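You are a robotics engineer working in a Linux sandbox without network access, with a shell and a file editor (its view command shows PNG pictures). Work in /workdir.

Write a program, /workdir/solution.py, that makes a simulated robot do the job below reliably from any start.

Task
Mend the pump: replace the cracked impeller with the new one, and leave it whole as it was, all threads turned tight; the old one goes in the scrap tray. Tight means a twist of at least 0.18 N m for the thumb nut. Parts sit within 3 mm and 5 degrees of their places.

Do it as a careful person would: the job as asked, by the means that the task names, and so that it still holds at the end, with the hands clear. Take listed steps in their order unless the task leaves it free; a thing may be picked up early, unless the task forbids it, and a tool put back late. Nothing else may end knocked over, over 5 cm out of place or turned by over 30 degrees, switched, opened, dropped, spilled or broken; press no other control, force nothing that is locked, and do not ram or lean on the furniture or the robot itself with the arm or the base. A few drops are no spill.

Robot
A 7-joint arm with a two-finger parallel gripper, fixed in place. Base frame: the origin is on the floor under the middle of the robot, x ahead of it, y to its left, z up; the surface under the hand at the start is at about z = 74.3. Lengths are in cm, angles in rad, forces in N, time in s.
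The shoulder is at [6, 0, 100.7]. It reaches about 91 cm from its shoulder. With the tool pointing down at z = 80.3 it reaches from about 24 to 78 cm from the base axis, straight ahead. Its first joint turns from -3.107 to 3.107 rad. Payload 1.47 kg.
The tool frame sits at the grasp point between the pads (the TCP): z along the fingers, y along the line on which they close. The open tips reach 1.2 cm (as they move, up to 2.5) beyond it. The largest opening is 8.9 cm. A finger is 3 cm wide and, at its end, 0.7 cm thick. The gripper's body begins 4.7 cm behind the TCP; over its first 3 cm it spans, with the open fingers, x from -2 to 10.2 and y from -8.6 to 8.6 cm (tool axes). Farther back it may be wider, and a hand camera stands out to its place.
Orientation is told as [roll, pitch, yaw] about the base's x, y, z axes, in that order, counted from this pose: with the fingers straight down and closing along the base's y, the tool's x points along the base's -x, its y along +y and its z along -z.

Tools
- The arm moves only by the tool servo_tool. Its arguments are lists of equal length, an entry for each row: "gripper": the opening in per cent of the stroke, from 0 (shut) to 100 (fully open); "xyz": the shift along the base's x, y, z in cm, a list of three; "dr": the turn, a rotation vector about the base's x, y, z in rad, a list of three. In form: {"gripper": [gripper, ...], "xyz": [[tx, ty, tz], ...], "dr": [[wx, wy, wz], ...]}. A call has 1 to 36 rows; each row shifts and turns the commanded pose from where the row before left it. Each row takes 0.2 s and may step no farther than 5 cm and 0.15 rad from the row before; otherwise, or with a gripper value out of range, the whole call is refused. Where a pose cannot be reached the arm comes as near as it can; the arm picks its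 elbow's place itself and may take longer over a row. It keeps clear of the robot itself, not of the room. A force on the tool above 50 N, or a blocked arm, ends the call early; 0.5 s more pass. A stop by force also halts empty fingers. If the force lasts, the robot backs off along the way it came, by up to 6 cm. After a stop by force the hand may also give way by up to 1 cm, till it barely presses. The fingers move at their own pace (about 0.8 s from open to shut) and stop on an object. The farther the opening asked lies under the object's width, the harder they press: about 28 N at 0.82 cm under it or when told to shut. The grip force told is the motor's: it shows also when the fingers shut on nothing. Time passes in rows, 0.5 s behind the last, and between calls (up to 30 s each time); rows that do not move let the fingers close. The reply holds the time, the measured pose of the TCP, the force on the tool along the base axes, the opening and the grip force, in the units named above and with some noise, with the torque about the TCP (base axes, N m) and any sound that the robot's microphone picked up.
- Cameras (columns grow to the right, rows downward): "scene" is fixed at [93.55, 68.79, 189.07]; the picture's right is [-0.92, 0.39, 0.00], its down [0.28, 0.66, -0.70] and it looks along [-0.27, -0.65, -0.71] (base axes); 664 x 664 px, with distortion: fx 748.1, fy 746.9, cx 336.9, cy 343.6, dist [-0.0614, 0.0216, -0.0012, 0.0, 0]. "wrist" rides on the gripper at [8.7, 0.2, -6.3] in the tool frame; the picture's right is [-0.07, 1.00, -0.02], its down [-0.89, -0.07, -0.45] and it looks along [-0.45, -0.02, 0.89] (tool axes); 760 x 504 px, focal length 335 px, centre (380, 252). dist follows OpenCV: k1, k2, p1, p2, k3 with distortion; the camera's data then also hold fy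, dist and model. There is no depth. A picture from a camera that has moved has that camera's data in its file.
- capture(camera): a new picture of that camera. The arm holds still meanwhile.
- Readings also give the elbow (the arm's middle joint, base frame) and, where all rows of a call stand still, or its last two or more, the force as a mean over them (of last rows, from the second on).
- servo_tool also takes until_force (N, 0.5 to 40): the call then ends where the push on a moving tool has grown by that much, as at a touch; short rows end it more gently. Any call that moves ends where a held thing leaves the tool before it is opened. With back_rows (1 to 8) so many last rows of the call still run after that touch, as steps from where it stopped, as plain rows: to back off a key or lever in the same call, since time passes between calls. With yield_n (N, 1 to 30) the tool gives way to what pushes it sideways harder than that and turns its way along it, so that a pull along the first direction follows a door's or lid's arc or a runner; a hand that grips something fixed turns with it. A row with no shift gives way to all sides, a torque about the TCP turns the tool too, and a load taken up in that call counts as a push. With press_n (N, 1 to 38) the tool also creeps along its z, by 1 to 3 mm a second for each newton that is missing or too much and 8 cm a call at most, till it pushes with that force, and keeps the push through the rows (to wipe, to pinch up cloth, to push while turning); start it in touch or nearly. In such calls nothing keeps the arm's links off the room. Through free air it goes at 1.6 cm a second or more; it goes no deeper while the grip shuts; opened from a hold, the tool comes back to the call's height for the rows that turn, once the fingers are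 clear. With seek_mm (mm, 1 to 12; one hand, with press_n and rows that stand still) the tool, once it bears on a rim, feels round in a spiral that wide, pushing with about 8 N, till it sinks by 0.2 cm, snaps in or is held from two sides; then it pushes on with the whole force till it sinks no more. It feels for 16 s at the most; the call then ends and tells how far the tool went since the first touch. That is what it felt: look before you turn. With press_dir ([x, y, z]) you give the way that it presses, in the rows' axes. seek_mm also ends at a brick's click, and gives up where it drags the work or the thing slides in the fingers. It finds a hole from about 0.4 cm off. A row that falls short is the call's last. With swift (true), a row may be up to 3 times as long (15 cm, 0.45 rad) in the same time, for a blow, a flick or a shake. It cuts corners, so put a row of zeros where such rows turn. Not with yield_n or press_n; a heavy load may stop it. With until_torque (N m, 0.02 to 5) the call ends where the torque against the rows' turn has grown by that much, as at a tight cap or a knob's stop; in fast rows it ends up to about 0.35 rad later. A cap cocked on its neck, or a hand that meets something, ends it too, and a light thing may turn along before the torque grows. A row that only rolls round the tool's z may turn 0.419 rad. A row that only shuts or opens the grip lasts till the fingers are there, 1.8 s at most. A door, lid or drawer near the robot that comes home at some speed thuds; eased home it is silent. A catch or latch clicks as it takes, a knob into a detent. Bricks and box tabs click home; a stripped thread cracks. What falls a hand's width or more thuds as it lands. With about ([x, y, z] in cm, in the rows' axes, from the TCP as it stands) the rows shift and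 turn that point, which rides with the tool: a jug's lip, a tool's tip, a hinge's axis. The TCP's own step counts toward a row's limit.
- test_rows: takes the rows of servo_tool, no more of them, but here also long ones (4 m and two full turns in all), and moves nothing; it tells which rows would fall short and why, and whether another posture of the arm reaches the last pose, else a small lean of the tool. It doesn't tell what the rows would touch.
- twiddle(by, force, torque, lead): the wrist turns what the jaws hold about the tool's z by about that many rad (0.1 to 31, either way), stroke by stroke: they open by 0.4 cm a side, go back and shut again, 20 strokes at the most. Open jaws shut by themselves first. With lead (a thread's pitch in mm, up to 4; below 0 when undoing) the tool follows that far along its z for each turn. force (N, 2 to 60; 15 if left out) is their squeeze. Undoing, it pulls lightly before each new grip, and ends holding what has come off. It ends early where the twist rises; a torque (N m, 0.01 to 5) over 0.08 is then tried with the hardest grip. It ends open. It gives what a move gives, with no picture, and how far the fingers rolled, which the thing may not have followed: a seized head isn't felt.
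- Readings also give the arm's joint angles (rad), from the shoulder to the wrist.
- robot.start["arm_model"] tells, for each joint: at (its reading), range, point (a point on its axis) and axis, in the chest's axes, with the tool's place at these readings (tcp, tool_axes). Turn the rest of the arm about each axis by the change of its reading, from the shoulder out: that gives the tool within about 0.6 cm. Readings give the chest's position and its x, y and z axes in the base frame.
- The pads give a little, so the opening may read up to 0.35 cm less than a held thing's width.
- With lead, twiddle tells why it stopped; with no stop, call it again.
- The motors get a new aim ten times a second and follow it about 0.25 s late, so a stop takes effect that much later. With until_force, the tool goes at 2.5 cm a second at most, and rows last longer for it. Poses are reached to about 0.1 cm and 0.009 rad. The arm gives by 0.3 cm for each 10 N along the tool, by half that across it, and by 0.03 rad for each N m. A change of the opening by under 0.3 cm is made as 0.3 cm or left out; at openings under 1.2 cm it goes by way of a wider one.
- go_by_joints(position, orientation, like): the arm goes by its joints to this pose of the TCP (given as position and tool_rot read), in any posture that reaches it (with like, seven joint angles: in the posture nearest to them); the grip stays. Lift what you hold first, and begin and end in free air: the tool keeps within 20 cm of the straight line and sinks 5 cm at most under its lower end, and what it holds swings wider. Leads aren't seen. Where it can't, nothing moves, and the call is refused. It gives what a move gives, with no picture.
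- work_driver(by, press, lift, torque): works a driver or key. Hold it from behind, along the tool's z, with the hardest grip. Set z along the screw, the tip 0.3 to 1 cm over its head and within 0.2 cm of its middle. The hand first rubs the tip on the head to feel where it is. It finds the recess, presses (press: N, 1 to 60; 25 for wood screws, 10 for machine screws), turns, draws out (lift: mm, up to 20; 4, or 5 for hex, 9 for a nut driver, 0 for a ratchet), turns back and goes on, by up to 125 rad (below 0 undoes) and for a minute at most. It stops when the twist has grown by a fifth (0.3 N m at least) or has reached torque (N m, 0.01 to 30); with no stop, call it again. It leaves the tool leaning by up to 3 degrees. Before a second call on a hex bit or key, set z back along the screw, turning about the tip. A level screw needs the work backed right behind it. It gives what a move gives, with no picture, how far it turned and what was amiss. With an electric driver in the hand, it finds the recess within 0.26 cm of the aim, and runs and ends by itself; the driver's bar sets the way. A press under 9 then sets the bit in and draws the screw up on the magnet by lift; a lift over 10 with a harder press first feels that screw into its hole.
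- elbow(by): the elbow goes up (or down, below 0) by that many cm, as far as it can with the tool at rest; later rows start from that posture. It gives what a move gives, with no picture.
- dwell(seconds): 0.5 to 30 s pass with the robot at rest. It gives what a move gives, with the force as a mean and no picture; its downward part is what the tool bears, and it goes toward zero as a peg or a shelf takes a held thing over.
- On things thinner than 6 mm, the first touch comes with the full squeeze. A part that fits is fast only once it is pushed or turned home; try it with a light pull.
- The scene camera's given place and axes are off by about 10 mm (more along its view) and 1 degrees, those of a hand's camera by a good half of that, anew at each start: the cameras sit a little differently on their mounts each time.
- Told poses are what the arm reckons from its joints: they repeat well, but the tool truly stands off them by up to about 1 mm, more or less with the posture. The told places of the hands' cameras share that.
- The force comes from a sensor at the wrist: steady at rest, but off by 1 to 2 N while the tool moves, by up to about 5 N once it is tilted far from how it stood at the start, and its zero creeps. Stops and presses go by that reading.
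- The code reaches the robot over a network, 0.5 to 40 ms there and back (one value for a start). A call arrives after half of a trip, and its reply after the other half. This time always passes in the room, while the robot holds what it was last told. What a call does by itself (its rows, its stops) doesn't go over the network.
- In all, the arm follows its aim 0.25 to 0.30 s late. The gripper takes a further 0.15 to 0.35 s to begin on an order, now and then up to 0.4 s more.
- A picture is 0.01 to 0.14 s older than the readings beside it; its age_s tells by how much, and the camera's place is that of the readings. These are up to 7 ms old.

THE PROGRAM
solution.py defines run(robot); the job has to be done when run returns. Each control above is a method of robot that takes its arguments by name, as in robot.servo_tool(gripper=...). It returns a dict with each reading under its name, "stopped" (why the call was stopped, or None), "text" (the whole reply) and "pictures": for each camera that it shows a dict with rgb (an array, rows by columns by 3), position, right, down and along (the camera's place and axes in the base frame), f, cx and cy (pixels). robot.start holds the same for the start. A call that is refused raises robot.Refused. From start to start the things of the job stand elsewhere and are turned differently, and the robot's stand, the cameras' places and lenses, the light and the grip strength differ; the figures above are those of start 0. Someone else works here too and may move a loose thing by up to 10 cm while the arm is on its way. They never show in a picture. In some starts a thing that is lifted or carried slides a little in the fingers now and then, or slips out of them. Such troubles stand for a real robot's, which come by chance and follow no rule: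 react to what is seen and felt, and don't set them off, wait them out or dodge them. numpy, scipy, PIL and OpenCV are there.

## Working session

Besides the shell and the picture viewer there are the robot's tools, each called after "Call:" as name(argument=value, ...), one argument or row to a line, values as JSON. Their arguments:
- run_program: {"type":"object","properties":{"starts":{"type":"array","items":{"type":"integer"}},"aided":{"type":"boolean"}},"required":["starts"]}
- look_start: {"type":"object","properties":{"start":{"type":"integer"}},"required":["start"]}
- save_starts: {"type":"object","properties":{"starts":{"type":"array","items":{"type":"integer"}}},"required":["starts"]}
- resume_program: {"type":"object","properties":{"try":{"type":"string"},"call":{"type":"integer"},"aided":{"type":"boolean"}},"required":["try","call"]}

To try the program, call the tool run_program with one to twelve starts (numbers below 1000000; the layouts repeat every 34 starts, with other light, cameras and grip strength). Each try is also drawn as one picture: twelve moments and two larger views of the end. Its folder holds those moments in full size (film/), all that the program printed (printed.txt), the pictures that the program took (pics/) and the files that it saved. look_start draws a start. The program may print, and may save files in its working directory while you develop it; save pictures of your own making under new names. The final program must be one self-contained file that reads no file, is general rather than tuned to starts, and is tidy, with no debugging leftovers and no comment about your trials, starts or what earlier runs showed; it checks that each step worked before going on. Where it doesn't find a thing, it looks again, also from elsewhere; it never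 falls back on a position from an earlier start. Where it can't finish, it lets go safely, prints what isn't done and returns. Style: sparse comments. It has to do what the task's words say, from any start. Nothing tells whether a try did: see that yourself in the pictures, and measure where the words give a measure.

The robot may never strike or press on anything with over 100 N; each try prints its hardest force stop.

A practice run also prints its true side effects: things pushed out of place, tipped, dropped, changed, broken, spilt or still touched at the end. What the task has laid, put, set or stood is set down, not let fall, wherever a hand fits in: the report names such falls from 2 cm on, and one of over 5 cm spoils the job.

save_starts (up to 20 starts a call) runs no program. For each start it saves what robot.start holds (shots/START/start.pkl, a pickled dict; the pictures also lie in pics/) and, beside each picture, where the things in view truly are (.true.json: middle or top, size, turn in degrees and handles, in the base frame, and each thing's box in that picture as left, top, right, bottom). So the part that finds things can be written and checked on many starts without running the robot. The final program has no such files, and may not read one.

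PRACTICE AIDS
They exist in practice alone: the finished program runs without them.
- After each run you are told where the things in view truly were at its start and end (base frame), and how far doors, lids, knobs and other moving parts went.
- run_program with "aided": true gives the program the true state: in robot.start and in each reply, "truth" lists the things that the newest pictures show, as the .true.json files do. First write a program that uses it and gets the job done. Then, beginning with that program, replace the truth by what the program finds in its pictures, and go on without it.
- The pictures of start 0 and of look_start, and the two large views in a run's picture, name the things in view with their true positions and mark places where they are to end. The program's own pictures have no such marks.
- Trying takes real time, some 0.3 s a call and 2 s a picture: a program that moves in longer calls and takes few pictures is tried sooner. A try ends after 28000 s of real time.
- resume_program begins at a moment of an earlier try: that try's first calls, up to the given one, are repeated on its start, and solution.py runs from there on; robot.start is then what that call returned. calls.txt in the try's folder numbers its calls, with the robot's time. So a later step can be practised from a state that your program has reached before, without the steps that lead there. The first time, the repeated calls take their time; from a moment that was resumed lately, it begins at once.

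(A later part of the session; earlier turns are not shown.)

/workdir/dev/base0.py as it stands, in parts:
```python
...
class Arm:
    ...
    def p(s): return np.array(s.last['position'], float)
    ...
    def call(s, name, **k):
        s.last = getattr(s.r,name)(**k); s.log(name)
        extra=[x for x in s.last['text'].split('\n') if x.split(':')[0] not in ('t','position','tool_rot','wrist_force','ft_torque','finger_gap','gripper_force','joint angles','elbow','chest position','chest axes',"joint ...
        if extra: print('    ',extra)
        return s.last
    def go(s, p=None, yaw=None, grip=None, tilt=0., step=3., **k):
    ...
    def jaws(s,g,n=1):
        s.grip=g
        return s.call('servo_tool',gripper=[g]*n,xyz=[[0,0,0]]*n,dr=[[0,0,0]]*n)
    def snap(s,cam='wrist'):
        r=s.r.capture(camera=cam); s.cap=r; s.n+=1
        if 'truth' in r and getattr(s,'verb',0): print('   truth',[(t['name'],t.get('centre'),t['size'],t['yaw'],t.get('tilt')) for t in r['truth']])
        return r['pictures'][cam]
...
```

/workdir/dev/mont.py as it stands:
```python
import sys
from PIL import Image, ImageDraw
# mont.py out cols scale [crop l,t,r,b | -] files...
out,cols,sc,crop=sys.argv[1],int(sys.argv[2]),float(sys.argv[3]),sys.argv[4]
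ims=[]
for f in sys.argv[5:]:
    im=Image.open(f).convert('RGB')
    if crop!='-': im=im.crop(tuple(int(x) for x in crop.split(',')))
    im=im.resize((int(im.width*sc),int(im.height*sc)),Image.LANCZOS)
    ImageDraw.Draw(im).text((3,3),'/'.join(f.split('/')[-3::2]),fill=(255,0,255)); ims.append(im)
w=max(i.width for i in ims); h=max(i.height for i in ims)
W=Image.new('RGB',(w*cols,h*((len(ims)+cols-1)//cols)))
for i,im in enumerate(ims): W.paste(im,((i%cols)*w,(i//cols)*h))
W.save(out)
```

Call:
resume_program(
  try="006_start0",
  call=43,
  aided=true,
)

```text
start 0: the program ran to its end; ended at 299 s after 17 calls; force stops 0; side effects: sump nut1 is still touched; picture: runs/007_start0/film.png
truly, at the start (base frame, cm): new impeller middle [24.9, -33.9, 75.6], turned 53.0 degrees; pump housing middle [58.3, -28.2, 89.0], turned -133.0 degrees; pump strainer middle [60.0, -29.8, 90.9], turned -133.0 degrees; thumb nut middle [64.7, -24.9, 90.9], turned -133.0 degrees; thumb nut middle [55.4, -34.6, 90.9], turned -133.0 degrees; sump scrap top [41.4, -40.6, 74.7], turned -129.0 degrees; scrap tray middle [41.4, -40.6, 75.5], turned -129.0 degrees
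truly, at the end (base frame, cm): new impeller middle [24.9, -33.9, 75.6], turned 53.0 degrees; pump housing middle [58.3, -28.2, 89.0], turned -133.0 degrees; pump strainer middle [60.0, -29.8, 90.9], turned -133.0 degrees; thumb nut middle [64.7, -24.9, 90.9], turned -133.0 degrees; thumb nut middle [55.4, -34.7, 95.6], turned -68.0 degrees; sump scrap top [41.4, -40.6, 74.7], turned -129.0 degrees; scrap tray middle [41.4, -40.6, 75.5], turned -129.0 degrees; leaflet middle [95.5, -24.8, 87.0], turned -143.0 degrees
servo_tool t 281.6 p [55.39, -34.58, 93.23] r [0.0, 0.004, -2.17] F [0.2, -0.3, 0.4] T [0.05, 0.04, 0.0] gap 4.05 0.1 q7 -1.58 stop None
servo_tool t 283.3 p [55.45, -34.58, 93.38] r [0.0, 0.004, -2.17] F [-0.2, 0.6, 0.5] T [0.01, 0.08, -0.01] gap 2.73 27.5 q7 -1.58 stop None
     ['mean force: [-0.18, 0.34, 0.4]']
    [([64.7, -24.9, 90.9], -133.0, 0), ([55.4, -34.6, 91.5], 113.0, 0)]
servo_tool t 284.4 p [55.45, -34.58, 93.38] r [0.0, 0.004, -2.17] F [0.5, -0.2, -2.1] T [-0.01, 0.02, -0.02] gap 2.73 28.0 q7 -1.58 stop None
     ['mean force: [0.63, -0.23, -1.78]']
servo_tool t 285.5 p [55.43, -34.56, 93.63] r [0.001, 0.004, -2.168] F [0.0, 0.1, -0.3] T [-0.02, 0.0, 0.0] gap 2.73 27.3 q7 -1.58 stop None
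     ['mean force: [0.31, -0.08, -1.57]']
servo_tool t 286.7 p [55.42, -34.57, 93.72] r [0.001, 0.004, -2.168] F [0.3, 0.3, -0.5] T [-0.04, 0.04, 0.0] gap 2.73 28.5 q7 -1.58 stop None
     ['mean force: [0.29, 0.23, -0.54]']
servo_tool t 287.8 p [55.41, -34.58, 93.91] r [0.001, 0.004, -2.168] F [0.2, 0.1, -0.7] T [-0.01, 0.02, 0.0] gap 2.73 27.8 q7 -1.58 stop None
     ['mean force: [0.19, 0.13, -0.69]']
servo_tool t 288.9 p [55.41, -34.57, 94.11] r [0.001, 0.004, -2.168] F [0.1, 0.1, -0.6] T [-0.01, 0.01, 0.0] gap 2.73 28.2 q7 -1.58 stop None
     ['mean force: [0.18, 0.22, -0.75]']
servo_tool t 290.0 p [55.41, -34.57, 94.16] r [0.001, 0.004, -2.168] F [0.2, 0.2, -0.7] T [-0.02, 0.03, -0.01] gap 2.73 27.8 q7 -1.58 stop None
     ['mean force: [0.16, 0.23, -0.7]']
servo_tool t 291.1 p [55.41, -34.55, 94.38] r [0.001, 0.004, -2.168] F [0.1, 0.2, -1.0] T [-0.03, 0.01, 0.0] gap 2.73 28.0 q7 -1.58 stop None
     ['mean force: [0.11, 0.19, -0.9]']
servo_tool t 292.3 p [55.48, -34.6, 94.54] r [0.0, 0.004, -2.168] F [0.2, 0.2, -0.7] T [-0.03, 0.03, -0.01] gap 2.73 28.1 q7 -1.58 stop None
     ['mean force: [0.09, 0.17, -0.8]']
    [([64.7, -24.9, 90.9], -133.0, 0), ([55.4, -34.6, 92.7], 113.0, 0)]
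servo_tool t 294.0 p [55.45, -34.57, 97.47] r [0.002, -0.005, -2.168] F [0.0, -0.1, -0.7] T [0.01, 0.01, -0.01] gap 2.73 28.5 q7 -1.574 stop None
    [([64.7, -24.9, 90.9], -133.0, 0), ([55.4, -34.7, 95.6], 113.0, 0)]
servo_tool t 299.1 p [55.4, -34.65, 97.51] r [0.0, 0.0, 1.002] F [0.0, 0.0, -0.8] T [0.0, 0.01, 0.0] gap 2.73 27.9 q7 1.4 stop None
    [([64.7, -24.9, 90.9], -133.0, 0), ([55.4, -34.7, 95.6], -68.0, 0)]
```

```bash
cd /workdir; tail -1 runs/007_start0/calls.txt; cat >> dev/base0.py <<'EOF'
def tip(g): return np.interp(g,[0,1.8,2.7,4,5.28,7.08,8.88],[2.35,2.44,2.44,2.33,2.15,1.76,1.15])
def pct(g): return float(np.clip(g/8.88*100,0,100))
def touch(a,depth,f=3,step=0.1):
    n=int(depth/step); return a.call('servo_tool',gripper=[a.grip]*n,xyz=[[0,0,-step]]*n,dr=[[0,0,0]]*n,until_force=f)
def tell(a,*names):
    print('   TRUE',[(t['name'],t['centre'],t['size'],t['yaw'],t['tilt'],t['foot_top_z']) for t in a.cap['truth'] if 'centre' in t and any(n in t['name'] for n in names)])
EOF
cat dev/base0.py > solution.py; cat >> solution.py <<'EOF'
def run(robot):
    a=Arm(robot); a.grip=0
    a.last=robot.dwell(seconds=0.5)
    c=np.array([60,-29.8,0]); py=np.radians(-133); u=np.array([np.cos(py),np.sin(py),0]); v=np.array([-u[1],u[0],0]); Z=np.array([0,0,1.])
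    y0=py+np.pi
    def park(uv,z,g):
        s=c+uv[0]*u+uv[1]*v
        a.go(s+Z*a.p[2],y0); a.go(s+Z*(z+1.0)); touch(a,2); a.jaws(g); a.snap(); a.go(s+Z*(z+5)); a.snap()
        a.go(s+Z*(z+5)-u*6); a.snap(); a.go(s+Z*102)
    a.go(a.p+Z*2,y0)
    park((-12,-19),77.0,50)
    tell(a,'nut')
    n=np.array([64.7,-24.9,92.8])
    a.go(n+Z*7,0.0,45); a.go(n,step=1.5)
    a.go(n,a.yaw+(a.last['joint angles'][6]-2.95))
    for i in range(8):
        N=14
        a.jaws(0)
        a.call('servo_tool',gripper=[0]*N,xyz=[[0,0,0.1*0.418/6.283]]*N,dr=[[0,0,0.418]]*N)
        a.call('servo_tool',gripper=[0]*3,xyz=[[0,0,0.25]]+[[0,0,0]]*2,dr=[[0,0,0]]*3)
        if i in (0,5,6,7): a.snap(); tell(a,'nut')
        if a.last['wrist_force'][2]>-3: break
        a.call('servo_tool',gripper=[0,42]+[42]*N,xyz=[[0,0,-0.25],[0,0,0]]+[[0,0,0]]*N,dr=[[0,0,0]]*2+[[0,0,-0.418]]*N)
    a.grip=0
    a.go(a.p+Z*2,step=0.4); a.go(a.p+Z*4,y0); a.snap(); tell(a,'nut')
    park((-18,-19),77.0,50)
    tell(a,'nut')
    a.go(c+Z*100,y0,100)
    a.go(c+Z*97-u*5,y0); a.snap()
    a.go(c+Z*97,y0); a.snap()
    a.go(c+Z*92.8,y0,75,step=1); a.jaws(0); a.snap()
    a.go(c+Z*95,step=0.25); a.snap(); a.go(c+Z*99); a.snap(); tell(a,'strainer','housing')
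    a.snap('scene')
    park((-24,0),77.6,75); tell(a,'strainer','housing')
    a.go(c+Z*100,y0,100)
    a.go(c+Z*96-u*5,y0); a.snap()
    a.go(c+Z*96,y0); a.snap()
    a.go(c+Z*96,y0+np.pi/2); a.snap(); tell(a,'impeller','housing')
EOF
```

```text
60 299.1 s capture
```

Call:
resume_program(
  try="007_start0",
  call=60,
  aided=true,
)

```text
start 0: the program ran to its end; ended at 422 s after 78 calls; force stops 0; side effects: none; picture: runs/008_start0/film.png
truly, at the start (base frame, cm): new impeller middle [24.9, -33.9, 75.6], turned 53.0 degrees; pump housing middle [58.3, -28.2, 89.0], turned -133.0 degrees; pump strainer middle [60.0, -29.8, 90.9], turned -133.0 degrees; thumb nut middle [64.7, -24.9, 90.9], turned -133.0 degrees; thumb nut middle [55.4, -34.6, 90.9], turned -133.0 degrees; sump scrap top [41.4, -40.6, 74.7], turned -129.0 degrees; scrap tray middle [41.4, -40.6, 75.5], turned -129.0 degrees
truly, at the end (base frame, cm): new impeller middle [24.9, -33.9, 75.6], turned 53.0 degrees; pump housing middle [58.4, -28.1, 89.0], turned -133.0 degrees; pump strainer middle [60.1, -29.7, 90.9], turned -133.0 degrees; thumb nut middle [64.7, -24.9, 91.3], turned 82.0 degrees; thumb nut middle [54.4, -8.2, 75.1], turned -76.0 degrees; sump scrap top [41.4, -40.6, 74.7], turned -129.0 degrees; scrap tray middle [41.4, -40.6, 75.5], turned -129.0 degrees; leaflet middle [95.5, -24.8, 87.0], turned -143.0 degrees
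01, 0.03, 0.01] gap 0.0 23.0 q7 1.918 stop stopped in row 5: the held thing left the tool; the commanded pose is now the measured one
     ['stops so far: 1', 'stopped in row 5: the held thing left the tool; the commanded pose is now the measured one']
servo_tool t 403.7 p [76.4, -12.31, 78.62] r [0.0, 0.0, 0.822] F [0.1, 0.0, -0.4] T [0.01, 0.02, -0.01] gap 0.0 22.4 q7 2.084 stop None
     ['stops so far: 1']
servo_tool t 409.0 p [76.41, -12.26, 76.65] r [0.0, 0.0, 0.824] F [0.2, 0.2, 0.2] T [0.01, 0.03, -0.01] gap 0.0 22.8 q7 2.082 stop None
     ['stops so far: 1']
servo_tool t 410.6 p [76.37, -12.23, 76.56] r [-0.003, 0.0, 0.824] F [0.1, 0.1, -0.3] T [-0.02, 0.03, 0.0] gap 6.6 0.1 q7 2.082 stop None
     ['mean force: [0.34, -0.1, 0.53]', 'stops so far: 1']
servo_tool t 411.7 p [76.32, -12.33, 82.54] r [0.002, 0.002, 0.824] F [0.0, -0.1, -0.6] T [0.01, 0.02, 0.0] gap 6.6 0.1 q7 2.086 stop None
     ['stops so far: 1']
servo_tool t 412.6 p [77.26, -11.25, 82.61] r [0.0, -0.002, 0.829] F [0.1, 0.0, -0.1] T [-0.01, 0.04, 0.0] gap 6.6 0.0 q7 2.122 stop None
     ['out of reach, approached as far as the arm can: row 1 (row 1: the arm is stretched; short by 0.7 cm and 0.0 rad)', 'stops so far: 1']
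servo_tool t 413.6 p [76.86, -11.41, 86.35] r [-0.005, -0.002, 0.829] F [-0.1, 0.1, -0.5] T [0.0, -0.02, -0.01] gap 6.6 0.0 q7 2.126 stop None
     ['out of reach, approached as far as the arm can: row 2 (row 2: the arm is stretched; short by 1.9 cm and 0.0 rad)', 'stops so far: 1']
   TRUE [('pump housing', [58.4, -28.1, 89.0], [15.6, 13.1, 3.9], -133.0, 0, [87.1, 91.0]), ('pump strainer', [60.1, -29.7, 90.9], [15.8, 6.3, 2.8], -133.0, 0, [89.5, 92.3])]
servo_tool t 416.5 p [59.86, -29.82, 99.97] r [0.002, 0.0, 0.818] F [-0.1, 0.2, -0.2] T [-0.03, 0.0, 0.0] gap 8.88 0.0 q7 1.738 stop None
     ['stops so far: 1']
servo_tool t 417.7 p [63.49, -26.16, 95.99] r [0.002, 0.001, 0.818] F [0.2, 0.1, -0.2] T [-0.02, 0.05, 0.01] gap 8.88 0.0 q7 1.815 stop None
     ['stops so far: 1']
servo_tool t 418.6 p [60.0, -29.74, 95.99] r [0.002, -0.002, 0.818] F [0.7, 0.6, -0.4] T [-0.08, 0.1, 0.0] gap 8.88 0.1 q7 1.733 stop None
     ['stops so far: 1']
servo_tool t 421.5 p [59.97, -29.91, 96.08] r [-0.004, 0.0, 2.395] F [0.0, -0.1, 0.0] T [0.01, 0.0, 0.0] gap 8.88 0.2 q7 0.225 stop None
     ['stops so far: 1']
   TRUE [('new impeller', [24.9, -33.9, 75.6], [6.1, 6.1, 2.7], 53.0, 0, [74.3, 77.0]), ('pump housing', [58.4, -28.1, 89.0], [15.6, 13.1, 3.9], -133.0, 0, [87.1, 91.0])]
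```

```bash
cd /workdir; cat -n runs/008_start0/printed.txt | grep -v "\['stops so far: 1'\]" | cut -c1-175 | sed -n '1,75p'; cat runs/008_start0/calls.txt | sed -n '60,110p' | tr '\n' ';'
```

```text
     1	servo_tool t 301.1 p [55.36, -34.63, 99.56] r [-0.002, -0.002, 0.818] F [0.2, 0.1, -0.9] T [-0.02, 0.03, 0.0] gap 2.73 27.7 q7 1.578 stop None
     2	servo_tool t 303.4 p [54.31, -8.01, 99.52] r [-0.004, 0.007, 0.817] F [0.0, 0.0, -0.3] T [0.0, 0.01, 0.01] gap 2.73 27.3 q7 2.15 stop None
     3	servo_tool t 306.3 p [54.42, -8.16, 78.07] r [0.004, 0.0, 0.817] F [0.0, 0.1, -0.7] T [-0.01, 0.02, 0.0] gap 2.73 28.0 q7 2.025 stop None
     4	servo_tool t 309.3 p [54.4, -8.16, 77.01] r [0.004, 0.0, 0.817] F [0.2, 0.1, 0.0] T [-0.02, 0.01, 0.0] gap 2.73 27.3 q7 2.016 stop stopped in row 13: the force on the t
     5	     ["stopped in row 13: the force on the tool changed by as much as was asked; the commanded pose now lies on the row's line, as far along as the tool got"]
     6	servo_tool t 311.4 p [54.31, -8.11, 76.89] r [0.004, 0.0, 0.817] F [0.3, 0.2, -0.1] T [-0.02, 0.04, 0.0] gap 4.4 0.2 q7 2.016 stop None
     7	     ['mean force: [0.19, 0.15, -0.06]']
     8	servo_tool t 312.4 p [54.29, -8.11, 82.05] r [0.002, 0.0, 0.817] F [0.2, 0.2, -0.2] T [-0.03, 0.03, 0.01] gap 4.4 0.0 q7 2.058 stop None
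     9	servo_tool t 313.5 p [58.47, -3.64, 82.01] r [0.004, 0.002, 0.817] F [0.2, 0.1, 0.0] T [-0.02, 0.03, 0.01] gap 4.4 0.2 q7 2.149 stop None
    10	servo_tool t 315.4 p [54.2, -8.08, 101.97] r [-0.007, -0.005, 0.819] F [0.0, 0.2, -0.4] T [-0.02, 0.0, 0.0] gap 4.4 0.0 q7 2.147 stop None
    11	   TRUE [('thumb nut', [64.7, -24.9, 90.9], [2.7, 2.7, 1.7], -133.0, 0, [90.0, 91.7]), ('thumb nut', [54.4, -8.2, 75.1], [2.7, 2.7, 1.7], -76.0, 0, [74.3, 76.0])]
    12	servo_tool t 318.2 p [64.7, -24.85, 99.89] r [0.0, 0.002, 0.002] F [-0.3, 0.1, 0.0] T [0.0, -0.03, 0.0] gap 4.0 0.1 q7 2.599 stop None
    13	servo_tool t 319.7 p [64.74, -24.87, 92.79] r [0.002, 0.003, 0.002] F [0.2, 0.2, 0.1] T [-0.04, 0.04, 0.01] gap 4.0 0.0 q7 2.578 stop None
    14	servo_tool t 321.6 p [64.76, -24.9, 92.69] r [-0.002, -0.003, -0.368] F [0.1, 0.1, -0.1] T [-0.01, 0.03, 0.0] gap 4.0 0.0 q7 2.925 stop None
    15	servo_tool t 323.0 p [64.77, -24.86, 92.68] r [-0.001, -0.003, -0.368] F [-0.3, 1.7, 0.8] T [-0.01, 0.12, 0.02] gap 2.67 27.6 q7 2.925 stop None
    16	     ['mean force: [0.2, 0.51, -0.02]']
    17	servo_tool t 326.3 p [64.72, -24.87, 92.79] r [0.002, -0.007, -0.804] F [1.1, 1.8, -1.9] T [-0.05, 0.01, 0.0] gap 2.67 27.6 q7 -2.592 stop None
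    18	servo_tool t 327.4 p [64.73, -24.87, 92.79] r [0.0, -0.007, -0.803] F [2.3, 2.1, -4.5] T [-0.1, -0.04, -0.02] gap 2.67 27.6 q7 -2.594 stop None
    19	     ['mean force: [2.28, 1.98, -4.48]']
    20	   TRUE [('thumb nut', [64.7, -24.9, 91.0], [2.7, 2.7, 1.7], -158.0, 0, [90.1, 91.8]), ('thumb nut', [54.4, -8.2, 75.1], [2.7, 2.7, 1.7], -76.0, 0, [74.3, 76.0])]
    21	servo_tool t 331.6 p [64.7, -24.93, 92.87] r [0.002, -0.007, -0.377] F [-0.2, 0.0, 0.0] T [0.0, -0.03, 0.01] gap 3.67 0.0 q7 2.925 stop None
    22	servo_tool t 333.0 p [64.7, -24.86, 92.85] r [0.003, -0.005, -0.368] F [0.6, 1.7, -0.2] T [-0.01, 0.01, 0.01] gap 2.65 27.7 q7 2.918 stop None
    23	     ['mean force: [0.25, 0.8, -0.22]']
    24	servo_tool t 336.3 p [64.71, -24.84, 92.95] r [0.003, -0.005, -0.801] F [1.3, 2.4, -1.7] T [-0.03, 0.01, -0.03] gap 2.65 27.7 q7 -2.587 stop None
    25	servo_tool t 337.4 p [64.71, -24.84, 92.95] r [0.003, -0.005, -0.801] F [2.6, 1.9, -4.2] T [-0.06, -0.01, -0.03] gap 2.65 27.8 q7 -2.587 stop None
    26	     ['mean force: [2.58, 1.91, -4.37]']
    27	servo_tool t 341.9 p [64.71, -24.97, 93.0] r [0.005, -0.002, -0.372] F [-0.2, 0.0, -0.1] T [0.02, -0.01, 0.01] gap 3.75 0.0 q7 2.916 stop None
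    28	servo_tool t 343.0 p [64.74, -24.86, 93.03] r [0.005, -0.002, -0.37] F [0.8, 1.8, 0.2] T [0.05, -0.01, 0.03] gap 2.67 27.5 q7 2.915 stop None
    29	     ['mean force: [0.26, 0.85, 0.15]']
    30	servo_tool t 346.3 p [64.71, -24.84, 93.11] r [0.003, -0.004, -0.797] F [1.4, 2.6, 0.2] T [0.03, -0.02, -0.02] gap 2.67 28.1 q7 -2.594 stop None
    31	servo_tool t 347.4 p [64.71, -24.84, 93.11] r [0.005, -0.002, -0.797] F [3.0, 2.2, -4.1] T [0.0, -0.11, 0.0] gap 2.67 27.5 q7 -2.595 stop None
    32	     ['mean force: [3.09, 2.07, -3.84]']
    33	servo_tool t 351.6 p [64.7, -24.87, 93.08] r [0.002, -0.005, -0.372] F [0.0, 0.0, 0.0] T [-0.01, 0.01, 0.01] gap 3.75 0.0 q7 2.916 stop None
    34	servo_tool t 352.7 p [64.73, -24.84, 93.11] r [0.004, -0.005, -0.372] F [0.4, 0.7, 0.6] T [0.03, -0.01, -0.01] gap 2.73 28.1 q7 2.916 stop None
    35	     ['mean force: [0.17, 0.31, 0.26]']
    36	servo_tool t 356.0 p [64.71, -24.86, 93.18] r [0.002, -0.005, -0.8] F [1.7, 1.9, -1.5] T [0.05, 0.02, -0.02] gap 2.67 28.0 q7 -2.594 stop None
    37	servo_tool t 357.1 p [64.71, -24.86, 93.18] r [0.002, -0.005, -0.801] F [3.2, 1.8, -4.3] T [-0.02, 0.01, -0.02] gap 2.73 27.4 q7 -2.592 stop None
    38	     ['mean force: [3.04, 1.89, -4.33]']
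    39	servo_tool t 361.2 p [64.69, -24.9, 93.34] r [0.002, -0.005, -0.373] F [0.1, -0.1, 0.1] T [0.03, 0.02, 0.02] gap 3.67 0.1 q7 2.932 stop None
    40	servo_tool t 362.4 p [64.7, -24.84, 93.32] r [0.002, -0.005, -0.372] F [0.6, 1.9, -0.1] T [0.04, 0.03, -0.01] gap 2.73 28.4 q7 2.932 stop None
    41	     ['mean force: [0.3, 1.0, -0.03]']
    42	servo_tool t 365.7 p [64.7, -24.83, 93.42] r [0.003, -0.005, -0.8] F [1.2, 2.3, -0.4] T [0.0, 0.03, -0.02] gap 2.73 27.9 q7 -2.599 stop None
    43	servo_tool t 366.8 p [64.71, -24.83, 93.42] r [0.002, -0.005, -0.801] F [2.5, 1.9, -2.9] T [-0.04, 0.0, -0.01] gap 2.73 28.2 q7 -2.599 stop None
    44	     ['mean force: [2.42, 1.98, -2.94]']
    45	servo_tool t 368.3 p [64.61, -24.73, 94.14] r [-0.007, 0.019, -0.796] F [5.7, 1.6, -18.8] T [0.02, -0.08, 0.03] gap 2.73 27.8 q7 -2.606 stop None
    46	servo_tool t 370.0 p [64.67, -24.94, 96.22] r [-0.003, -0.003, -1.489] F [0.1, -0.1, -0.1] T [0.0, 0.02, 0.0] gap 0.0 22.9 q7 -1.957 stop stopped in row 6: the held thi
    47	     ['stopped in row 6: the held thing left the tool; the commanded pose is now the measured one']
    48	   TRUE [('thumb nut', [64.7, -24.9, 91.3], [2.7, 2.7, 1.7], 82.0, 0, [90.5, 92.2]), ('thumb nut', [54.4, -8.2, 75.1], [2.7, 2.7, 1.7], -76.0, 0, [74.3, 76.0])]
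    49	servo_tool t 376.4 p [58.24, -3.78, 96.2] r [0.002, -0.001, 0.82] F [-0.3, 0.1, -0.4] T [-0.01, -0.01, 0.0] gap 0.0 22.6 q7 2.232 stop None
    50	servo_tool t 378.5 p [58.42, -3.71, 78.02] r [0.002, -0.002, 0.824] F [-0.1, -0.2, -0.1] T [0.02, -0.01, 0.0] gap 0.0 22.6 q7 2.199 stop None
    51	servo_tool t 382.2 p [58.49, -3.65, 76.65] r [0.002, 0.0, 0.824] F [0.3, 0.0, 0.5] T [0.01, 0.06, 0.01] gap 0.0 23.1 q7 2.211 stop stopped in row 16: the force on the t
    52	     ["stopped in row 16: the force on the tool changed by as much as was asked; the commanded pose now lies on the row's line, as far along as the tool got"]
    53	servo_tool t 383.5 p [58.42, -3.72, 76.65] r [0.002, 0.0, 0.822] F [0.2, 0.2, -0.1] T [-0.01, 0.04, 0.01] gap 4.47 0.0 q7 2.21 stop None
    54	     ['mean force: [0.12, 0.22, 0.3]']
    55	servo_tool t 384.5 p [58.34, -3.68, 82.01] r [0.002, 0.0, 0.824] F [-0.1, 0.1, -0.3] T [0.0, 0.01, 0.0] gap 4.47 0.0 q7 2.217 stop None
    56	servo_tool t 385.6 p [62.51, 0.7, 82.0] r [-0.002, 0.007, 0.822] F [0.0, -0.1, -0.4] T [0.01, 0.01, 0.0] gap 4.47 0.1 q7 2.313 stop None
    57	servo_tool t 387.5 p [58.34, -3.68, 101.99] r [-0.007, -0.01, 0.822] F [0.4, 0.0, -0.5] T [0.0, 0.06, 0.0] gap 4.47 0.1 q7 2.234 stop None
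    58	   TRUE [('thumb nut', [64.7, -24.9, 91.3], [2.7, 2.7, 1.7], 82.0, 0, [90.5, 92.2]), ('thumb nut', [54.4, -8.2, 75.1], [2.7, 2.7, 1.7], -76.0, 0, [74.3, 76.0])]
    59	servo_tool t 389.9 p [60.0, -29.76, 100.06] r [0.002, 0.002, 0.82] F [0.4, 0.4, -0.4] T [-0.04, 0.06, 0.01] gap 8.88 0.1 q7 1.744 stop None
    60	servo_tool t 390.8 p [63.45, -26.14, 96.93] r [0.002, 0.005, 0.82] F [0.2, 0.5, 0.3] T [-0.09, 0.04, 0.0] gap 8.88 0.0 q7 1.822 stop None
    61	servo_tool t 391.9 p [59.94, -29.82, 97.01] r [0.0, 0.002, 0.82] F [0.0, 0.1, -0.2] T [-0.02, -0.01, 0.01] gap 8.88 0.0 q7 1.738 stop None
    62	servo_tool t 393.4 p [60.01, -29.84, 92.78] r [-0.002, -0.004, 0.82] F [0.1, -0.2, 0.0] T [0.03, 0.03, 0.0] gap 6.67 0.0 q7 1.728 stop None
    63	servo_tool t 395.2 p [60.01, -29.84, 92.8] r [-0.002, -0.004, 0.82] F [0.3, 0.1, 0.0] T [0.0, 0.04, 0.0] gap 5.45 27.5 q7 1.726 stop None
    64	     ['mean force: [0.22, 0.07, 0.04]']
    65	servo_tool t 397.6 p [60.22, -29.5, 94.51] r [0.0, 0.003, 0.822] F [6.4, 1.8, -9.9] T [-0.23, 0.04, -0.18] gap 5.45 27.9 q7 1.738 stop None
    66	servo_tool t 399.0 p [59.95, -29.25, 95.26] r [0.04, 0.012, 0.833] F [1.2, 0.1, -5.1] T [0.04, -0.09, 0.01] gap 5.47 27.3 q7 1.731 stop stopped in row 2: the arm was bl
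    67	     ['stops so far: 1', 'stopped in row 2: the arm was blocked; the commanded pose is now the measured one']
    68	   TRUE [('pump housing', [58.4, -28.1, 89.1], [15.6, 13.1, 3.9], -134.0, 0, [87.1, 91.0]), ('pump strainer', [60.0, -29.1, 92.8], [15.8, 6.3, 2.8], -137.0, 15, [89.4, 
    69	servo_tool t 401.1 p [68.05, -20.76, 95.32] r [0.023, 0.007, 0.827] F [0.2, 0.1, -0.4] T [0.01, 0.03, 0.01] gap 0.0 23.0 q7 1.918 stop stopped in row 5: the held thing 
    70	     ['stops so far: 1', 'stopped in row 5: the held thing left the tool; the commanded pose is now the measured one']
    71	servo_tool t 403.7 p [76.4, -12.31, 78.62] r [0.0, 0.0, 0.822] F [0.1, 0.0, -0.4] T [0.01, 0.02, -0.01] gap 0.0 22.4 q7 2.084 stop None
    73	servo_tool t 409.0 p [76.41, -12.26, 76.65] r [0.0, 0.0, 0.824] F [0.2, 0.2, 0.2] T [0.01, 0.03, -0.01] gap 0.0 22.8 q7 2.082 stop None
    75	servo_tool t 410.6 p [76.37, -12.23, 76.56] r [-0.003, 0.0, 0.824] F [0.1, 0.1, -0.3] T [-0.02, 0.03, 0.0] gap 6.6 0.1 q7 2.082 stop None
    76	     ['mean force: [0.34, -0.1, 0.53]', 'stops so far: 1']
    77	servo_tool t 411.7 p [76.32, -12.33, 82.54] r [0.002, 0.002, 0.824] F [0.0, -0.1, -0.6] T [0.01, 0.02, 0.0] gap 6.6 0.1 q7 2.086 stop None
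60 299.1 s capture;61 300.2 s dwell;62 301.1 s servo_tool;63 303.4 s servo_tool;64 306.3 s servo_tool;65 309.3 s servo_tool;66 311.4 s servo_tool;67 311.4 s capture;68 312.4 s servo_tool;69 312.4 s capture;70 313.5 s servo_tool;71 313.5 s capture;72 315.4 s servo_tool;73 318.2 s servo_tool;74 319.7 s servo_tool;75 321.6 s servo_tool;76 323.0 s servo_tool;77 326.3 s servo_tool;78 327.4 s servo_tool;79 327.4 s capture;80 331.6 s servo_tool;81 333.0 s servo_tool;82 336.3 s servo_tool;83 337.4 s servo_tool;84 341.9 s servo_tool;85 343.0 s servo_tool;86 346.3 s servo_tool;87 347.4 s servo_tool;88 351.6 s servo_tool;89 352.7 s servo_tool;90 356.0 s servo_tool;91 357.1 s servo_tool;92 361.2 s servo_tool;93 362.4 s servo_tool;94 365.7 s servo_tool;95 366.8 s servo_tool;96 368.3 s servo_tool;97 370.0 s servo_tool;98 370.0 s capture;99 376.4 s servo_tool;100 378.5 s servo_tool;101 382.2 s servo_tool;102 383.5 s servo_tool;103 383.5 s capture;104 384.5 s servo_tool;105 384.5 s capture;106 385.6 s servo_tool;107 385.6 s capture;108 387.5 s servo_tool;109 389.9 s servo_tool;110 390.8 s servo_tool;
```

```bash
cd /workdir; cat > dev/base1.py <<'EOF'
import numpy as np, cv2, pickle
from scipy.spatial.transform import Rotation as Rot
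Z=np.array([0,0,1.])
def Rz(a): return Rot.from_rotvec([0,0,a]).as_matrix()
def tip(g): return np.interp(g,[0,1.8,2.7,4,5.28,7.08,8.88],[2.35,2.44,2.44,2.33,2.15,1.76,1.15])
def pct(g): return float(np.clip(g/8.88*100,0,100))
SKIP=('t','position','tool_rot','wrist_force','ft_torque','finger_gap','gripper_force','joint angles','elbow','chest position','chest axes',"joints allow a turn about the tool's z of",'mean force','stops so far')
class Arm:
    def __init__(s, robot):
        s.r = robot; s.last = robot.start; s.grip = 100.
        if 'position' not in s.last: s.last=robot.dwell(seconds=0.5)
        s.sync()
    def sync(s): s.cp=s.p; s.cR=s.R; s.cyaw=s.yaw
    @property
    def p(s): return np.array(s.last['position'], float)
    @property
    def F(s): return np.array(s.last['wrist_force'], float)
    @property
    def R(s): return Rot.from_euler('xyz', s.last['tool_rot']).as_matrix()
    @property
    def yaw(s):
        y = s.last['tool_rot'][2]; q=s.last['joint angles']
        ref = np.pi+q[0]+q[2]-q[6]
        return y+2*np.pi*round((ref-y)/2/np.pi)
    def call(s, name, **k):
        l=s.last = getattr(s.r,name)(**k)
        print(name[:5], 't',l['t'],'p',l['position'],'r',l['tool_rot'],'F',l['wrist_force'],'T',l['ft_torque'],'gap',l['finger_gap'],l['gripper_force'],'q7',l['joint angles'][6])
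        extra=[x for x in s.last['text'].split('\n') if x.split(':')[0] not in SKIP]
        if extra: print('    ',extra)
        if name!='servo_tool' and name!='dwell': s.sync()
        return s.last
    def rows(s, xyz, dr=None, grip=None, **k):
        n=len(xyz); xyz=np.array(xyz,float); dr=np.zeros((n,3)) if dr is None else np.array(dr,float)
        g=[s.grip]*n if grip is None else list(grip); s.grip=g[-1]
        l=s.call('servo_tool',gripper=g,xyz=xyz.tolist(),dr=dr.tolist(),**k)
        if l['stopped'] or 'out of reach' in l['text'] or 'press_n' in k or 'yield_n' in k: s.sync()
        else:
            s.cp=s.cp+xyz.sum(0); s.cyaw+=dr[:,2].sum()
            for w in dr: s.cR=Rot.from_rotvec(w).as_matrix()@s.cR
        return l
    def go(s, p=None, yaw=None, grip=None, tilt=0., step=3., **k):
        p = s.cp if p is None else np.array(p,float)
        yaw = s.cyaw if yaw is None else yaw
        if grip is not None: s.grip=grip
        dy = yaw-s.cyaw
        Rt = Rz(yaw)@Rot.from_rotvec([0,tilt,0]).as_matrix()
        e = Rot.from_matrix(Rz(-dy)@Rt@s.cR.T).as_rotvec()
        d = p-s.cp
        n = int(max(1,np.ceil(np.linalg.norm(d)/step),np.ceil((abs(dy)+np.linalg.norm(e))/0.14)))
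        Rk=[Rz(dy*i/n)@Rot.from_rotvec(e*i/n).as_matrix() for i in range(n+1)]
        dr=[Rot.from_matrix(Rk[i+1]@Rk[i].T).as_rotvec().tolist() for i in range(n)]
        for i in range(0,n,36):
            m=len(dr[i:i+36])
            if s.rows([d/n]*m,dr[i:i+36],**k)['stopped']: break
        return s.last
    def settle(s,p,tol=0.05):
        for i in range(4):
            e=np.array(p)-s.p
            if np.linalg.norm(e[:2])<tol: break
            s.rows([e]); s.cp=np.array(p,float)
    def jaws(s,g,n=1): return s.rows([[0,0,0]]*n,grip=[g]*n)
    def snap(s,cam='wrist'):
        s.cap=r=s.r.capture(camera=cam)
        return r['pictures'][cam]
    def touch(a,depth,f=3,step=0.1):
        n=int(depth/step); return a.rows([[0,0,-step]]*n,until_force=f)
def things(r,name): return [t for t in r['truth'] if t['name']==name]
def tell(a,*names):
    print('   TRUE',[(t['name'],t['centre'],t['size'],t['yaw'],t['tilt'],t['foot_top_z']) for t in a.cap['truth'] if 'centre' in t and any(n in t['name'] for n in names)])
EOF
cat dev/base1.py > solution.py; cat >> solution.py <<'EOF'
def run(robot):
    a=Arm(robot); a.grip=0
    c=np.array([60,-29.8,0]); py=np.radians(-133); u=np.array([np.cos(py),np.sin(py),0]); v=np.array([-u[1],u[0],0])
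    y0=py+np.pi
    def park(uv,z,g):
        s=c+uv[0]*u+uv[1]*v
        a.go(s+Z*a.p[2],y0); a.go(s+Z*(z+1.0)); a.touch(2); a.jaws(g); a.snap(); a.go(s+Z*(z+5)); a.snap()
        a.go(s+Z*(z+5)-u*6); a.snap(); a.go(s+Z*102)
    N=14
    for i in range(5):
        a.rows([[0,0,-0.25 if i==0 else -0.45],[0,0,0]]+[[0,0,0]]*N,[[0,0,0]]*2+[[0,0,-0.418]]*N,[0,42]+[42]*N)
        a.rows([[0,0,0]]+[[0,0,0.1*0.418/6.283]]*N,[[0,0,0]]+[[0,0,0.418]]*N,[0]*(N+1))
        z=a.p[2]
        a.rows([[0,0,0.45]]+[[0,0,0]]*2)
        a.snap(); tell(a,'nut')
        if a.p[2]-z>0.3 and a.F[2]>-3: break
    a.go(a.p+Z*2,step=0.4); a.go(a.p+Z*4,y0); a.snap(); tell(a,'nut')
    park((-18,-19),77.0,50)
    tell(a,'nut')
    a.go(c+Z*100,y0,100)
    a.go(c+Z*97-u*5,y0); a.snap()
    a.go(c+Z*97,y0); a.snap()
    a.go(c+Z*92.8,y0,75,step=1); a.jaws(0); a.snap()
    a.go(c+Z*95,step=0.25); a.snap(); a.go(c+Z*99); a.snap(); tell(a,'strainer','housing')
    a.snap('scene')
    park((-22,-6),77.6,75); tell(a,'strainer','housing')
    a.go(c+Z*100,y0,100)
    a.go(c+Z*96-u*5,y0); a.snap()
    a.go(c+Z*96,y0); a.snap()
    a.go(c+Z*96,y0+np.pi/2); a.snap(); tell(a,'impeller','housing')
EOF
```

```text
(no output)
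```

Call:
resume_program(
  try="008_start0",
  call=95,
  aided=true,
)

```text
start 0: the program ran to its end; ended at 439 s after 51 calls; force stops 0; side effects: none; picture: runs/009_start0/film.png
truly, at the start (base frame, cm): new impeller middle [24.9, -33.9, 75.6], turned 53.0 degrees; pump housing middle [58.3, -28.2, 89.0], turned -133.0 degrees; pump strainer middle [60.0, -29.8, 90.9], turned -133.0 degrees; thumb nut middle [64.7, -24.9, 90.9], turned -133.0 degrees; thumb nut middle [55.4, -34.6, 90.9], turned -133.0 degrees; sump scrap top [41.4, -40.6, 74.7], turned -129.0 degrees; scrap tray middle [41.4, -40.6, 75.5], turned -129.0 degrees
truly, at the end (base frame, cm): new impeller middle [24.9, -33.9, 75.6], turned 53.0 degrees; pump housing middle [58.3, -28.2, 89.0], turned -133.0 degrees; pump strainer middle [70.8, -9.6, 75.7], turned -133.0 degrees; thumb nut middle [58.3, -3.9, 75.1], turned 151.0 degrees; thumb nut middle [54.4, -8.2, 75.1], turned -76.0 degrees; cracked impeller middle [60.0, -29.8, 88.7], turned -133.0 degrees; sump scrap top [41.4, -40.6, 74.7], turned -129.0 degrees; scrap tray middle [41.4, -40.6, 75.5], turned -129.0 degrees; leaflet middle [95.5, -24.8, 87.0], turned -143.0 degrees
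vo t 416.0 p [60.02, -29.76, 92.79] r [0.004, 0.0, 0.815] F [0.1, 0.1, 0.1] T [-0.01, 0.02, -0.01] gap 5.45 27.4 q7 1.703
servo t 418.3 p [60.05, -29.76, 94.99] r [0.004, 0.0, 0.815] F [0.3, 0.1, -0.7] T [0.0, 0.06, 0.01] gap 5.45 27.2 q7 1.709
servo t 419.3 p [60.05, -29.8, 98.92] r [0.005, 0.002, 0.815] F [0.3, 0.2, -1.1] T [-0.03, 0.05, 0.01] gap 5.45 27.6 q7 1.716
   TRUE [('pump housing', [58.3, -28.2, 89.0], [15.6, 13.1, 3.9], -133.0, 0, [87.1, 91.0]), ('pump strainer', [60.1, -29.8, 97.0], [15.8, 6.3, 2.8], -133.0, 0, [95.6, 98.4])]
servo t 421.4 p [70.66, -9.7, 98.87] r [0.003, 0.002, 0.813] F [-0.2, -0.2, -1.1] T [0.01, -0.03, 0.0] gap 5.45 27.7 q7 2.093
servo t 423.3 p [70.73, -9.64, 78.7] r [0.002, 0.0, 0.815] F [0.4, 0.0, -0.3] T [0.0, 0.05, -0.01] gap 5.45 27.1 q7 2.049
servo t 426.7 p [70.72, -9.61, 77.57] r [0.004, 0.0, 0.815] F [0.3, -0.1, 0.5] T [-0.02, 0.03, 0.01] gap 5.45 27.1 q7 2.046
     ["stopped in row 14: the force on the tool changed by as much as was asked; the commanded pose now lies on the row's line, as far along as the tool got"]
servo t 427.8 p [70.71, -9.61, 77.56] r [0.004, 0.0, 0.815] F [0.2, -0.2, 0.3] T [0.04, 0.04, 0.01] gap 6.67 0.1 q7 2.047
servo t 428.8 p [70.56, -9.65, 82.56] r [0.002, -0.002, 0.815] F [0.1, -0.7, -0.3] T [0.08, 0.02, 0.0] gap 6.67 0.0 q7 2.054
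servo t 429.8 p [74.7, -5.23, 82.68] r [0.0, -0.002, 0.815] F [0.1, -0.3, 0.1] T [0.05, 0.02, 0.0] gap 6.67 0.0 q7 2.149
servo t 431.7 p [70.6, -9.66, 101.92] r [0.0, -0.004, 0.815] F [0.2, 0.3, -0.9] T [-0.05, 0.04, 0.01] gap 6.67 0.1 q7 2.094
   TRUE [('pump housing', [58.3, -28.2, 89.0], [15.6, 13.1, 3.9], -133.0, 0, [87.1, 91.0]), ('pump strainer', [70.8, -9.6, 75.7], [15.8, 6.3, 2.8], -133.0, 0, [74.3, 77.1])]
servo t 433.8 p [59.97, -29.79, 99.92] r [0.0, -0.005, 0.826] F [0.1, 0.2, 0.0] T [-0.02, 0.03, 0.0] gap 8.88 0.1 q7 1.7
servo t 434.9 p [63.4, -26.22, 96.04] r [-0.001, -0.002, 0.824] F [-0.4, -0.2, 0.4] T [0.02, -0.04, 0.0] gap 8.88 0.0 q7 1.775
servo t 435.9 p [59.99, -29.77, 96.06] r [-0.001, -0.005, 0.826] F [0.8, 0.3, -0.6] T [-0.04, 0.1, 0.01] gap 8.88 0.0 q7 1.691
servo t 438.8 p [60.02, -29.8, 95.98] r [0.002, -0.003, 2.394] F [0.3, 0.3, 0.0] T [-0.05, 0.04, -0.01] gap 8.88 0.0 q7 0.202
   TRUE [('new impeller', [24.9, -33.9, 75.6], [6.1, 6.1, 2.7], 53.0, 0, [74.3, 77.0]), ('pump housing', [58.3, -28.2, 89.0], [15.6, 13.1, 3.9], -133.0, 0, [87.1, 91.0]), ('cracked impeller', [60.0, -29.8, 88.7], [6.1, 6.1, 2.7], -133.0, 0, [87.3, 90.0])]
```

```bash
cd /workdir; head -42 runs/009_start0/printed.txt | cut -c1-200; ls runs/009_start0/pics | grep png | tr '\n' ' '
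```

```text
servo t 371.1 p [64.75, -24.92, 93.42] r [0.004, -0.005, -0.373] F [0.1, -0.1, 0.0] T [0.02, 0.01, 0.0] gap 3.73 0.1 q7 2.929
servo t 375.3 p [64.72, -24.86, 93.52] r [0.002, -0.006, -0.803] F [1.5, 0.4, -0.5] T [0.05, 0.01, 0.0] gap 2.73 27.7 q7 -2.599
servo t 376.4 p [64.72, -24.86, 93.52] r [0.004, -0.004, -0.805] F [4.2, 0.7, -6.9] T [-0.03, -0.09, -0.01] gap 2.73 27.3 q7 -2.601
   TRUE [('thumb nut', [64.7, -24.9, 91.5], [2.7, 2.7, 1.7], 79.0, 0, [90.6, 92.3]), ('thumb nut', [54.4, -8.2, 75.1], [2.7, 2.7, 1.7], -76.0, 0, [74.3, 76.0])]
servo t 380.5 p [64.74, -24.84, 93.6] r [0.002, -0.009, -0.372] F [0.3, -0.3, -0.3] T [0.04, 0.05, 0.01] gap 3.73 0.0 q7 2.925
servo t 384.6 p [64.67, -24.9, 93.71] r [0.002, -0.007, -0.803] F [1.1, 1.2, -0.5] T [-0.02, -0.02, 0.0] gap 2.67 28.0 q7 -2.592
servo t 385.8 p [64.75, -24.89, 94.15] r [0.002, -0.007, -0.808] F [0.1, -0.1, -0.9] T [0.02, 0.04, -0.01] gap 2.67 28.2 q7 -2.588
   TRUE [('thumb nut', [64.7, -24.9, 92.0], [2.7, 2.7, 1.7], 54.0, 0, [91.2, 92.9]), ('thumb nut', [54.4, -8.2, 75.1], [2.7, 2.7, 1.7], -76.0, 0, [74.3, 76.0])]
servo t 387.7 p [64.78, -24.97, 96.49] r [-0.002, 0.001, -0.799] F [0.2, 0.1, -0.7] T [-0.02, 0.03, 0.01] gap 2.67 28.6 q7 -2.606
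servo t 395.0 p [64.73, -25.05, 100.9] r [-0.005, 0.0, 0.819] F [0.2, 0.2, -0.6] T [-0.02, 0.04, 0.0] gap 2.67 28.3 q7 1.826
   TRUE [('thumb nut', [64.7, -25.2, 98.8], [2.7, 2.7, 1.7], 147.0, 0, [97.9, 99.7]), ('thumb nut', [54.4, -8.2, 75.1], [2.7, 2.7, 1.7], -76.0, 0, [74.3, 76.0])]
servo t 397.1 p [58.31, -3.66, 101.29] r [-0.005, 0.002, 0.819] F [0.1, 0.1, -1.0] T [0.0, 0.03, -0.01] gap 2.65 28.0 q7 2.224
servo t 399.2 p [58.42, -3.73, 78.48] r [-0.005, 0.0, 0.817] F [-0.1, 0.2, -0.7] T [-0.03, -0.01, 0.0] gap 2.65 27.6 q7 2.169
servo t 401.9 p [58.36, -3.74, 77.72] r [-0.005, 0.002, 0.818] F [0.0, 0.3, 0.2] T [-0.02, 0.05, 0.0] gap 2.65 28.2 q7 2.166
     ["stopped in row 11: the force on the tool changed by as much as was asked; the commanded pose now lies on the row's line, as far along as the tool got"]
servo t 403.0 p [58.36, -3.74, 77.72] r [-0.005, 0.002, 0.818] F [0.1, 0.1, -0.3] T [0.0, 0.01, 0.0] gap 4.47 0.0 q7 2.166
servo t 403.9 p [58.37, -3.59, 81.95] r [0.004, 0.004, 0.819] F [0.0, 0.2, -0.3] T [-0.03, 0.01, 0.01] gap 4.47 0.1 q7 2.182
servo t 404.9 p [62.48, 0.74, 81.95] r [0.004, 0.005, 0.817] F [0.4, -0.3, -0.2] T [0.03, 0.06, -0.01] gap 4.47 0.1 q7 2.265
servo t 406.8 p [58.33, -3.68, 101.97] r [0.004, 0.003, 0.817] F [0.0, 0.3, -0.5] T [-0.04, 0.02, 0.0] gap 4.47 0.0 q7 2.225
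   TRUE [('thumb nut', [58.3, -3.9, 75.1], [2.7, 2.7, 1.7], 151.0, 0, [74.3, 76.0]), ('thumb nut', [54.4, -8.2, 75.1], [2.7, 2.7, 1.7], -76.0, 0, [74.3, 76.0])]
servo t 409.9 p [60.05, -29.71, 100.04] r [0.004, 0.0, 0.815] F [0.3, 0.0, -0.3] T [0.01, 0.06, -0.01] gap 8.88 0.1 q7 1.721
servo t 410.9 p [63.48, -25.99, 97.09] r [0.004, 0.0, 0.815] F [0.0, 0.0, 0.0] T [0.02, 0.03, 0.0] gap 8.88 0.1 q7 1.796
servo t 412.6 p [60.01, -29.79, 97.08] r [0.004, 0.0, 0.815] F [0.1, 0.4, -0.1] T [-0.05, 0.02, 0.0] gap 8.88 0.0 q7 1.712
servo t 414.1 p [60.04, -29.75, 92.79] r [0.004, 0.0, 0.815] F [-0.1, 0.2, -0.1] T [-0.03, -0.01, -0.01] gap 6.67 0.0 q7 1.703
servo t 416.0 p [60.02, -29.76, 92.79] r [0.004, 0.0, 0.815] F [0.1, 0.1, 0.1] T [-0.01, 0.02, -0.01] gap 5.45 27.4 q7 1.703
servo t 418.3 p [60.05, -29.76, 94.99] r [0.004, 0.0, 0.815] F [0.3, 0.1, -0.7] T [0.0, 0.06, 0.01] gap 5.45 27.2 q7 1.709
servo t 419.3 p [60.05, -29.8, 98.92] r [0.005, 0.002, 0.815] F [0.3, 0.2, -1.1] T [-0.03, 0.05, 0.01] gap 5.45 27.6 q7 1.716
   TRUE [('pump housing', [58.3, -28.2, 89.0], [15.6, 13.1, 3.9], -133.0, 0, [87.1, 91.0]), ('pump strainer', [60.1, -29.8, 97.0], [15.8, 6.3, 2.8], -133.0, 0, [95.6, 98.4])]
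servo t 421.4 p [70.66, -9.7, 98.87] r [0.003, 0.002, 0.813] F [-0.2, -0.2, -1.1] T [0.01, -0.03, 0.0] gap 5.45 27.7 q7 2.093
servo t 423.3 p [70.73, -9.64, 78.7] r [0.002, 0.0, 0.815] F [0.4, 0.0, -0.3] T [0.0, 0.05, -0.01] gap 5.45 27.1 q7 2.049
servo t 426.7 p [70.72, -9.61, 77.57] r [0.004, 0.0, 0.815] F [0.3, -0.1, 0.5] T [-0.02, 0.03, 0.01] gap 5.45 27.1 q7 2.046
     ["stopped in row 14: the force on the tool changed by as much as was asked; the commanded pose now lies on the row's line, as far along as the tool got"]
servo t 427.8 p [70.71, -9.61, 77.56] r [0.004, 0.0, 0.815] F [0.2, -0.2, 0.3] T [0.04, 0.04, 0.01] gap 6.67 0.1 q7 2.047
servo t 428.8 p [70.56, -9.65, 82.56] r [0.002, -0.002, 0.815] F [0.1, -0.7, -0.3] T [0.08, 0.02, 0.0] gap 6.67 0.0 q7 2.054
servo t 429.8 p [74.7, -5.23, 82.68] r [0.0, -0.002, 0.815] F [0.1, -0.3, 0.1] T [0.05, 0.02, 0.0] gap 6.67 0.0 q7 2.149
servo t 431.7 p [70.6, -9.66, 101.92] r [0.0, -0.004, 0.815] F [0.2, 0.3, -0.9] T [-0.05, 0.04, 0.01] gap 6.67 0.1 q7 2.094
   TRUE [('pump housing', [58.3, -28.2, 89.0], [15.6, 13.1, 3.9], -133.0, 0, [87.1, 91.0]), ('pump strainer', [70.8, -9.6, 75.7], [15.8, 6.3, 2.8], -133.0, 0, [74.3, 77.1])]
servo t 433.8 p [59.97, -29.79, 99.92] r [0.0, -0.005, 0.826] F [0.1, 0.2, 0.0] T [-0.02, 0.03, 0.0] gap 8.88 0.1 q7 1.7
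servo t 434.9 p [63.4, -26.22, 96.04] r [-0.001, -0.002, 0.824] F [-0.4, -0.2, 0.4] T [0.02, -0.04, 0.0] gap 8.88 0.0 q7 1.775
servo t 435.9 p [59.99, -29.77, 96.06] r [-0.001, -0.005, 0.826] F [0.8, 0.3, -0.6] T [-0.04, 0.1, 0.01] gap 8.88 0.0 q7 1.691
servo t 438.8 p [60.02, -29.8, 95.98] r [0.002, -0.003, 2.394] F [0.3, 0.3, 0.0] T [-0.05, 0.04, -0.01] gap 8.88 0.0 q7 0.202
   TRUE [('new impeller', [24.9, -33.9, 75.6], [6.1, 6.1, 2.7], 53.0, 0, [74.3, 77.0]), ('pump housing', [58.3, -28.2, 89.0], [15.6, 13.1, 3.9], -133.0, 0, [87.1, 91.0]), ('cracked impeller', [60.0, -
126_wrist.png 130_wrist.png 134_wrist.png 139_wrist.png 141_wrist.png 143_wrist.png 147_wrist.png 149_wrist.png 153_wrist.png 155_wrist.png 157_wrist.png 158_scene.png 163_wrist.png 165_wrist.png 167_wrist.png 171_wrist.png 173_wrist.png 175_wrist.png 
```

```bash
cd /workdir; P=runs/009_start0/pics; python3 dev/mont.py v/a.png 3 1 80,0,680,504 $P/{134,143,147,149,155,157,167,171,175}_wrist.png; tail -1 runs/009_start0/calls.txt
```

```text
146 438.8 s capture
```

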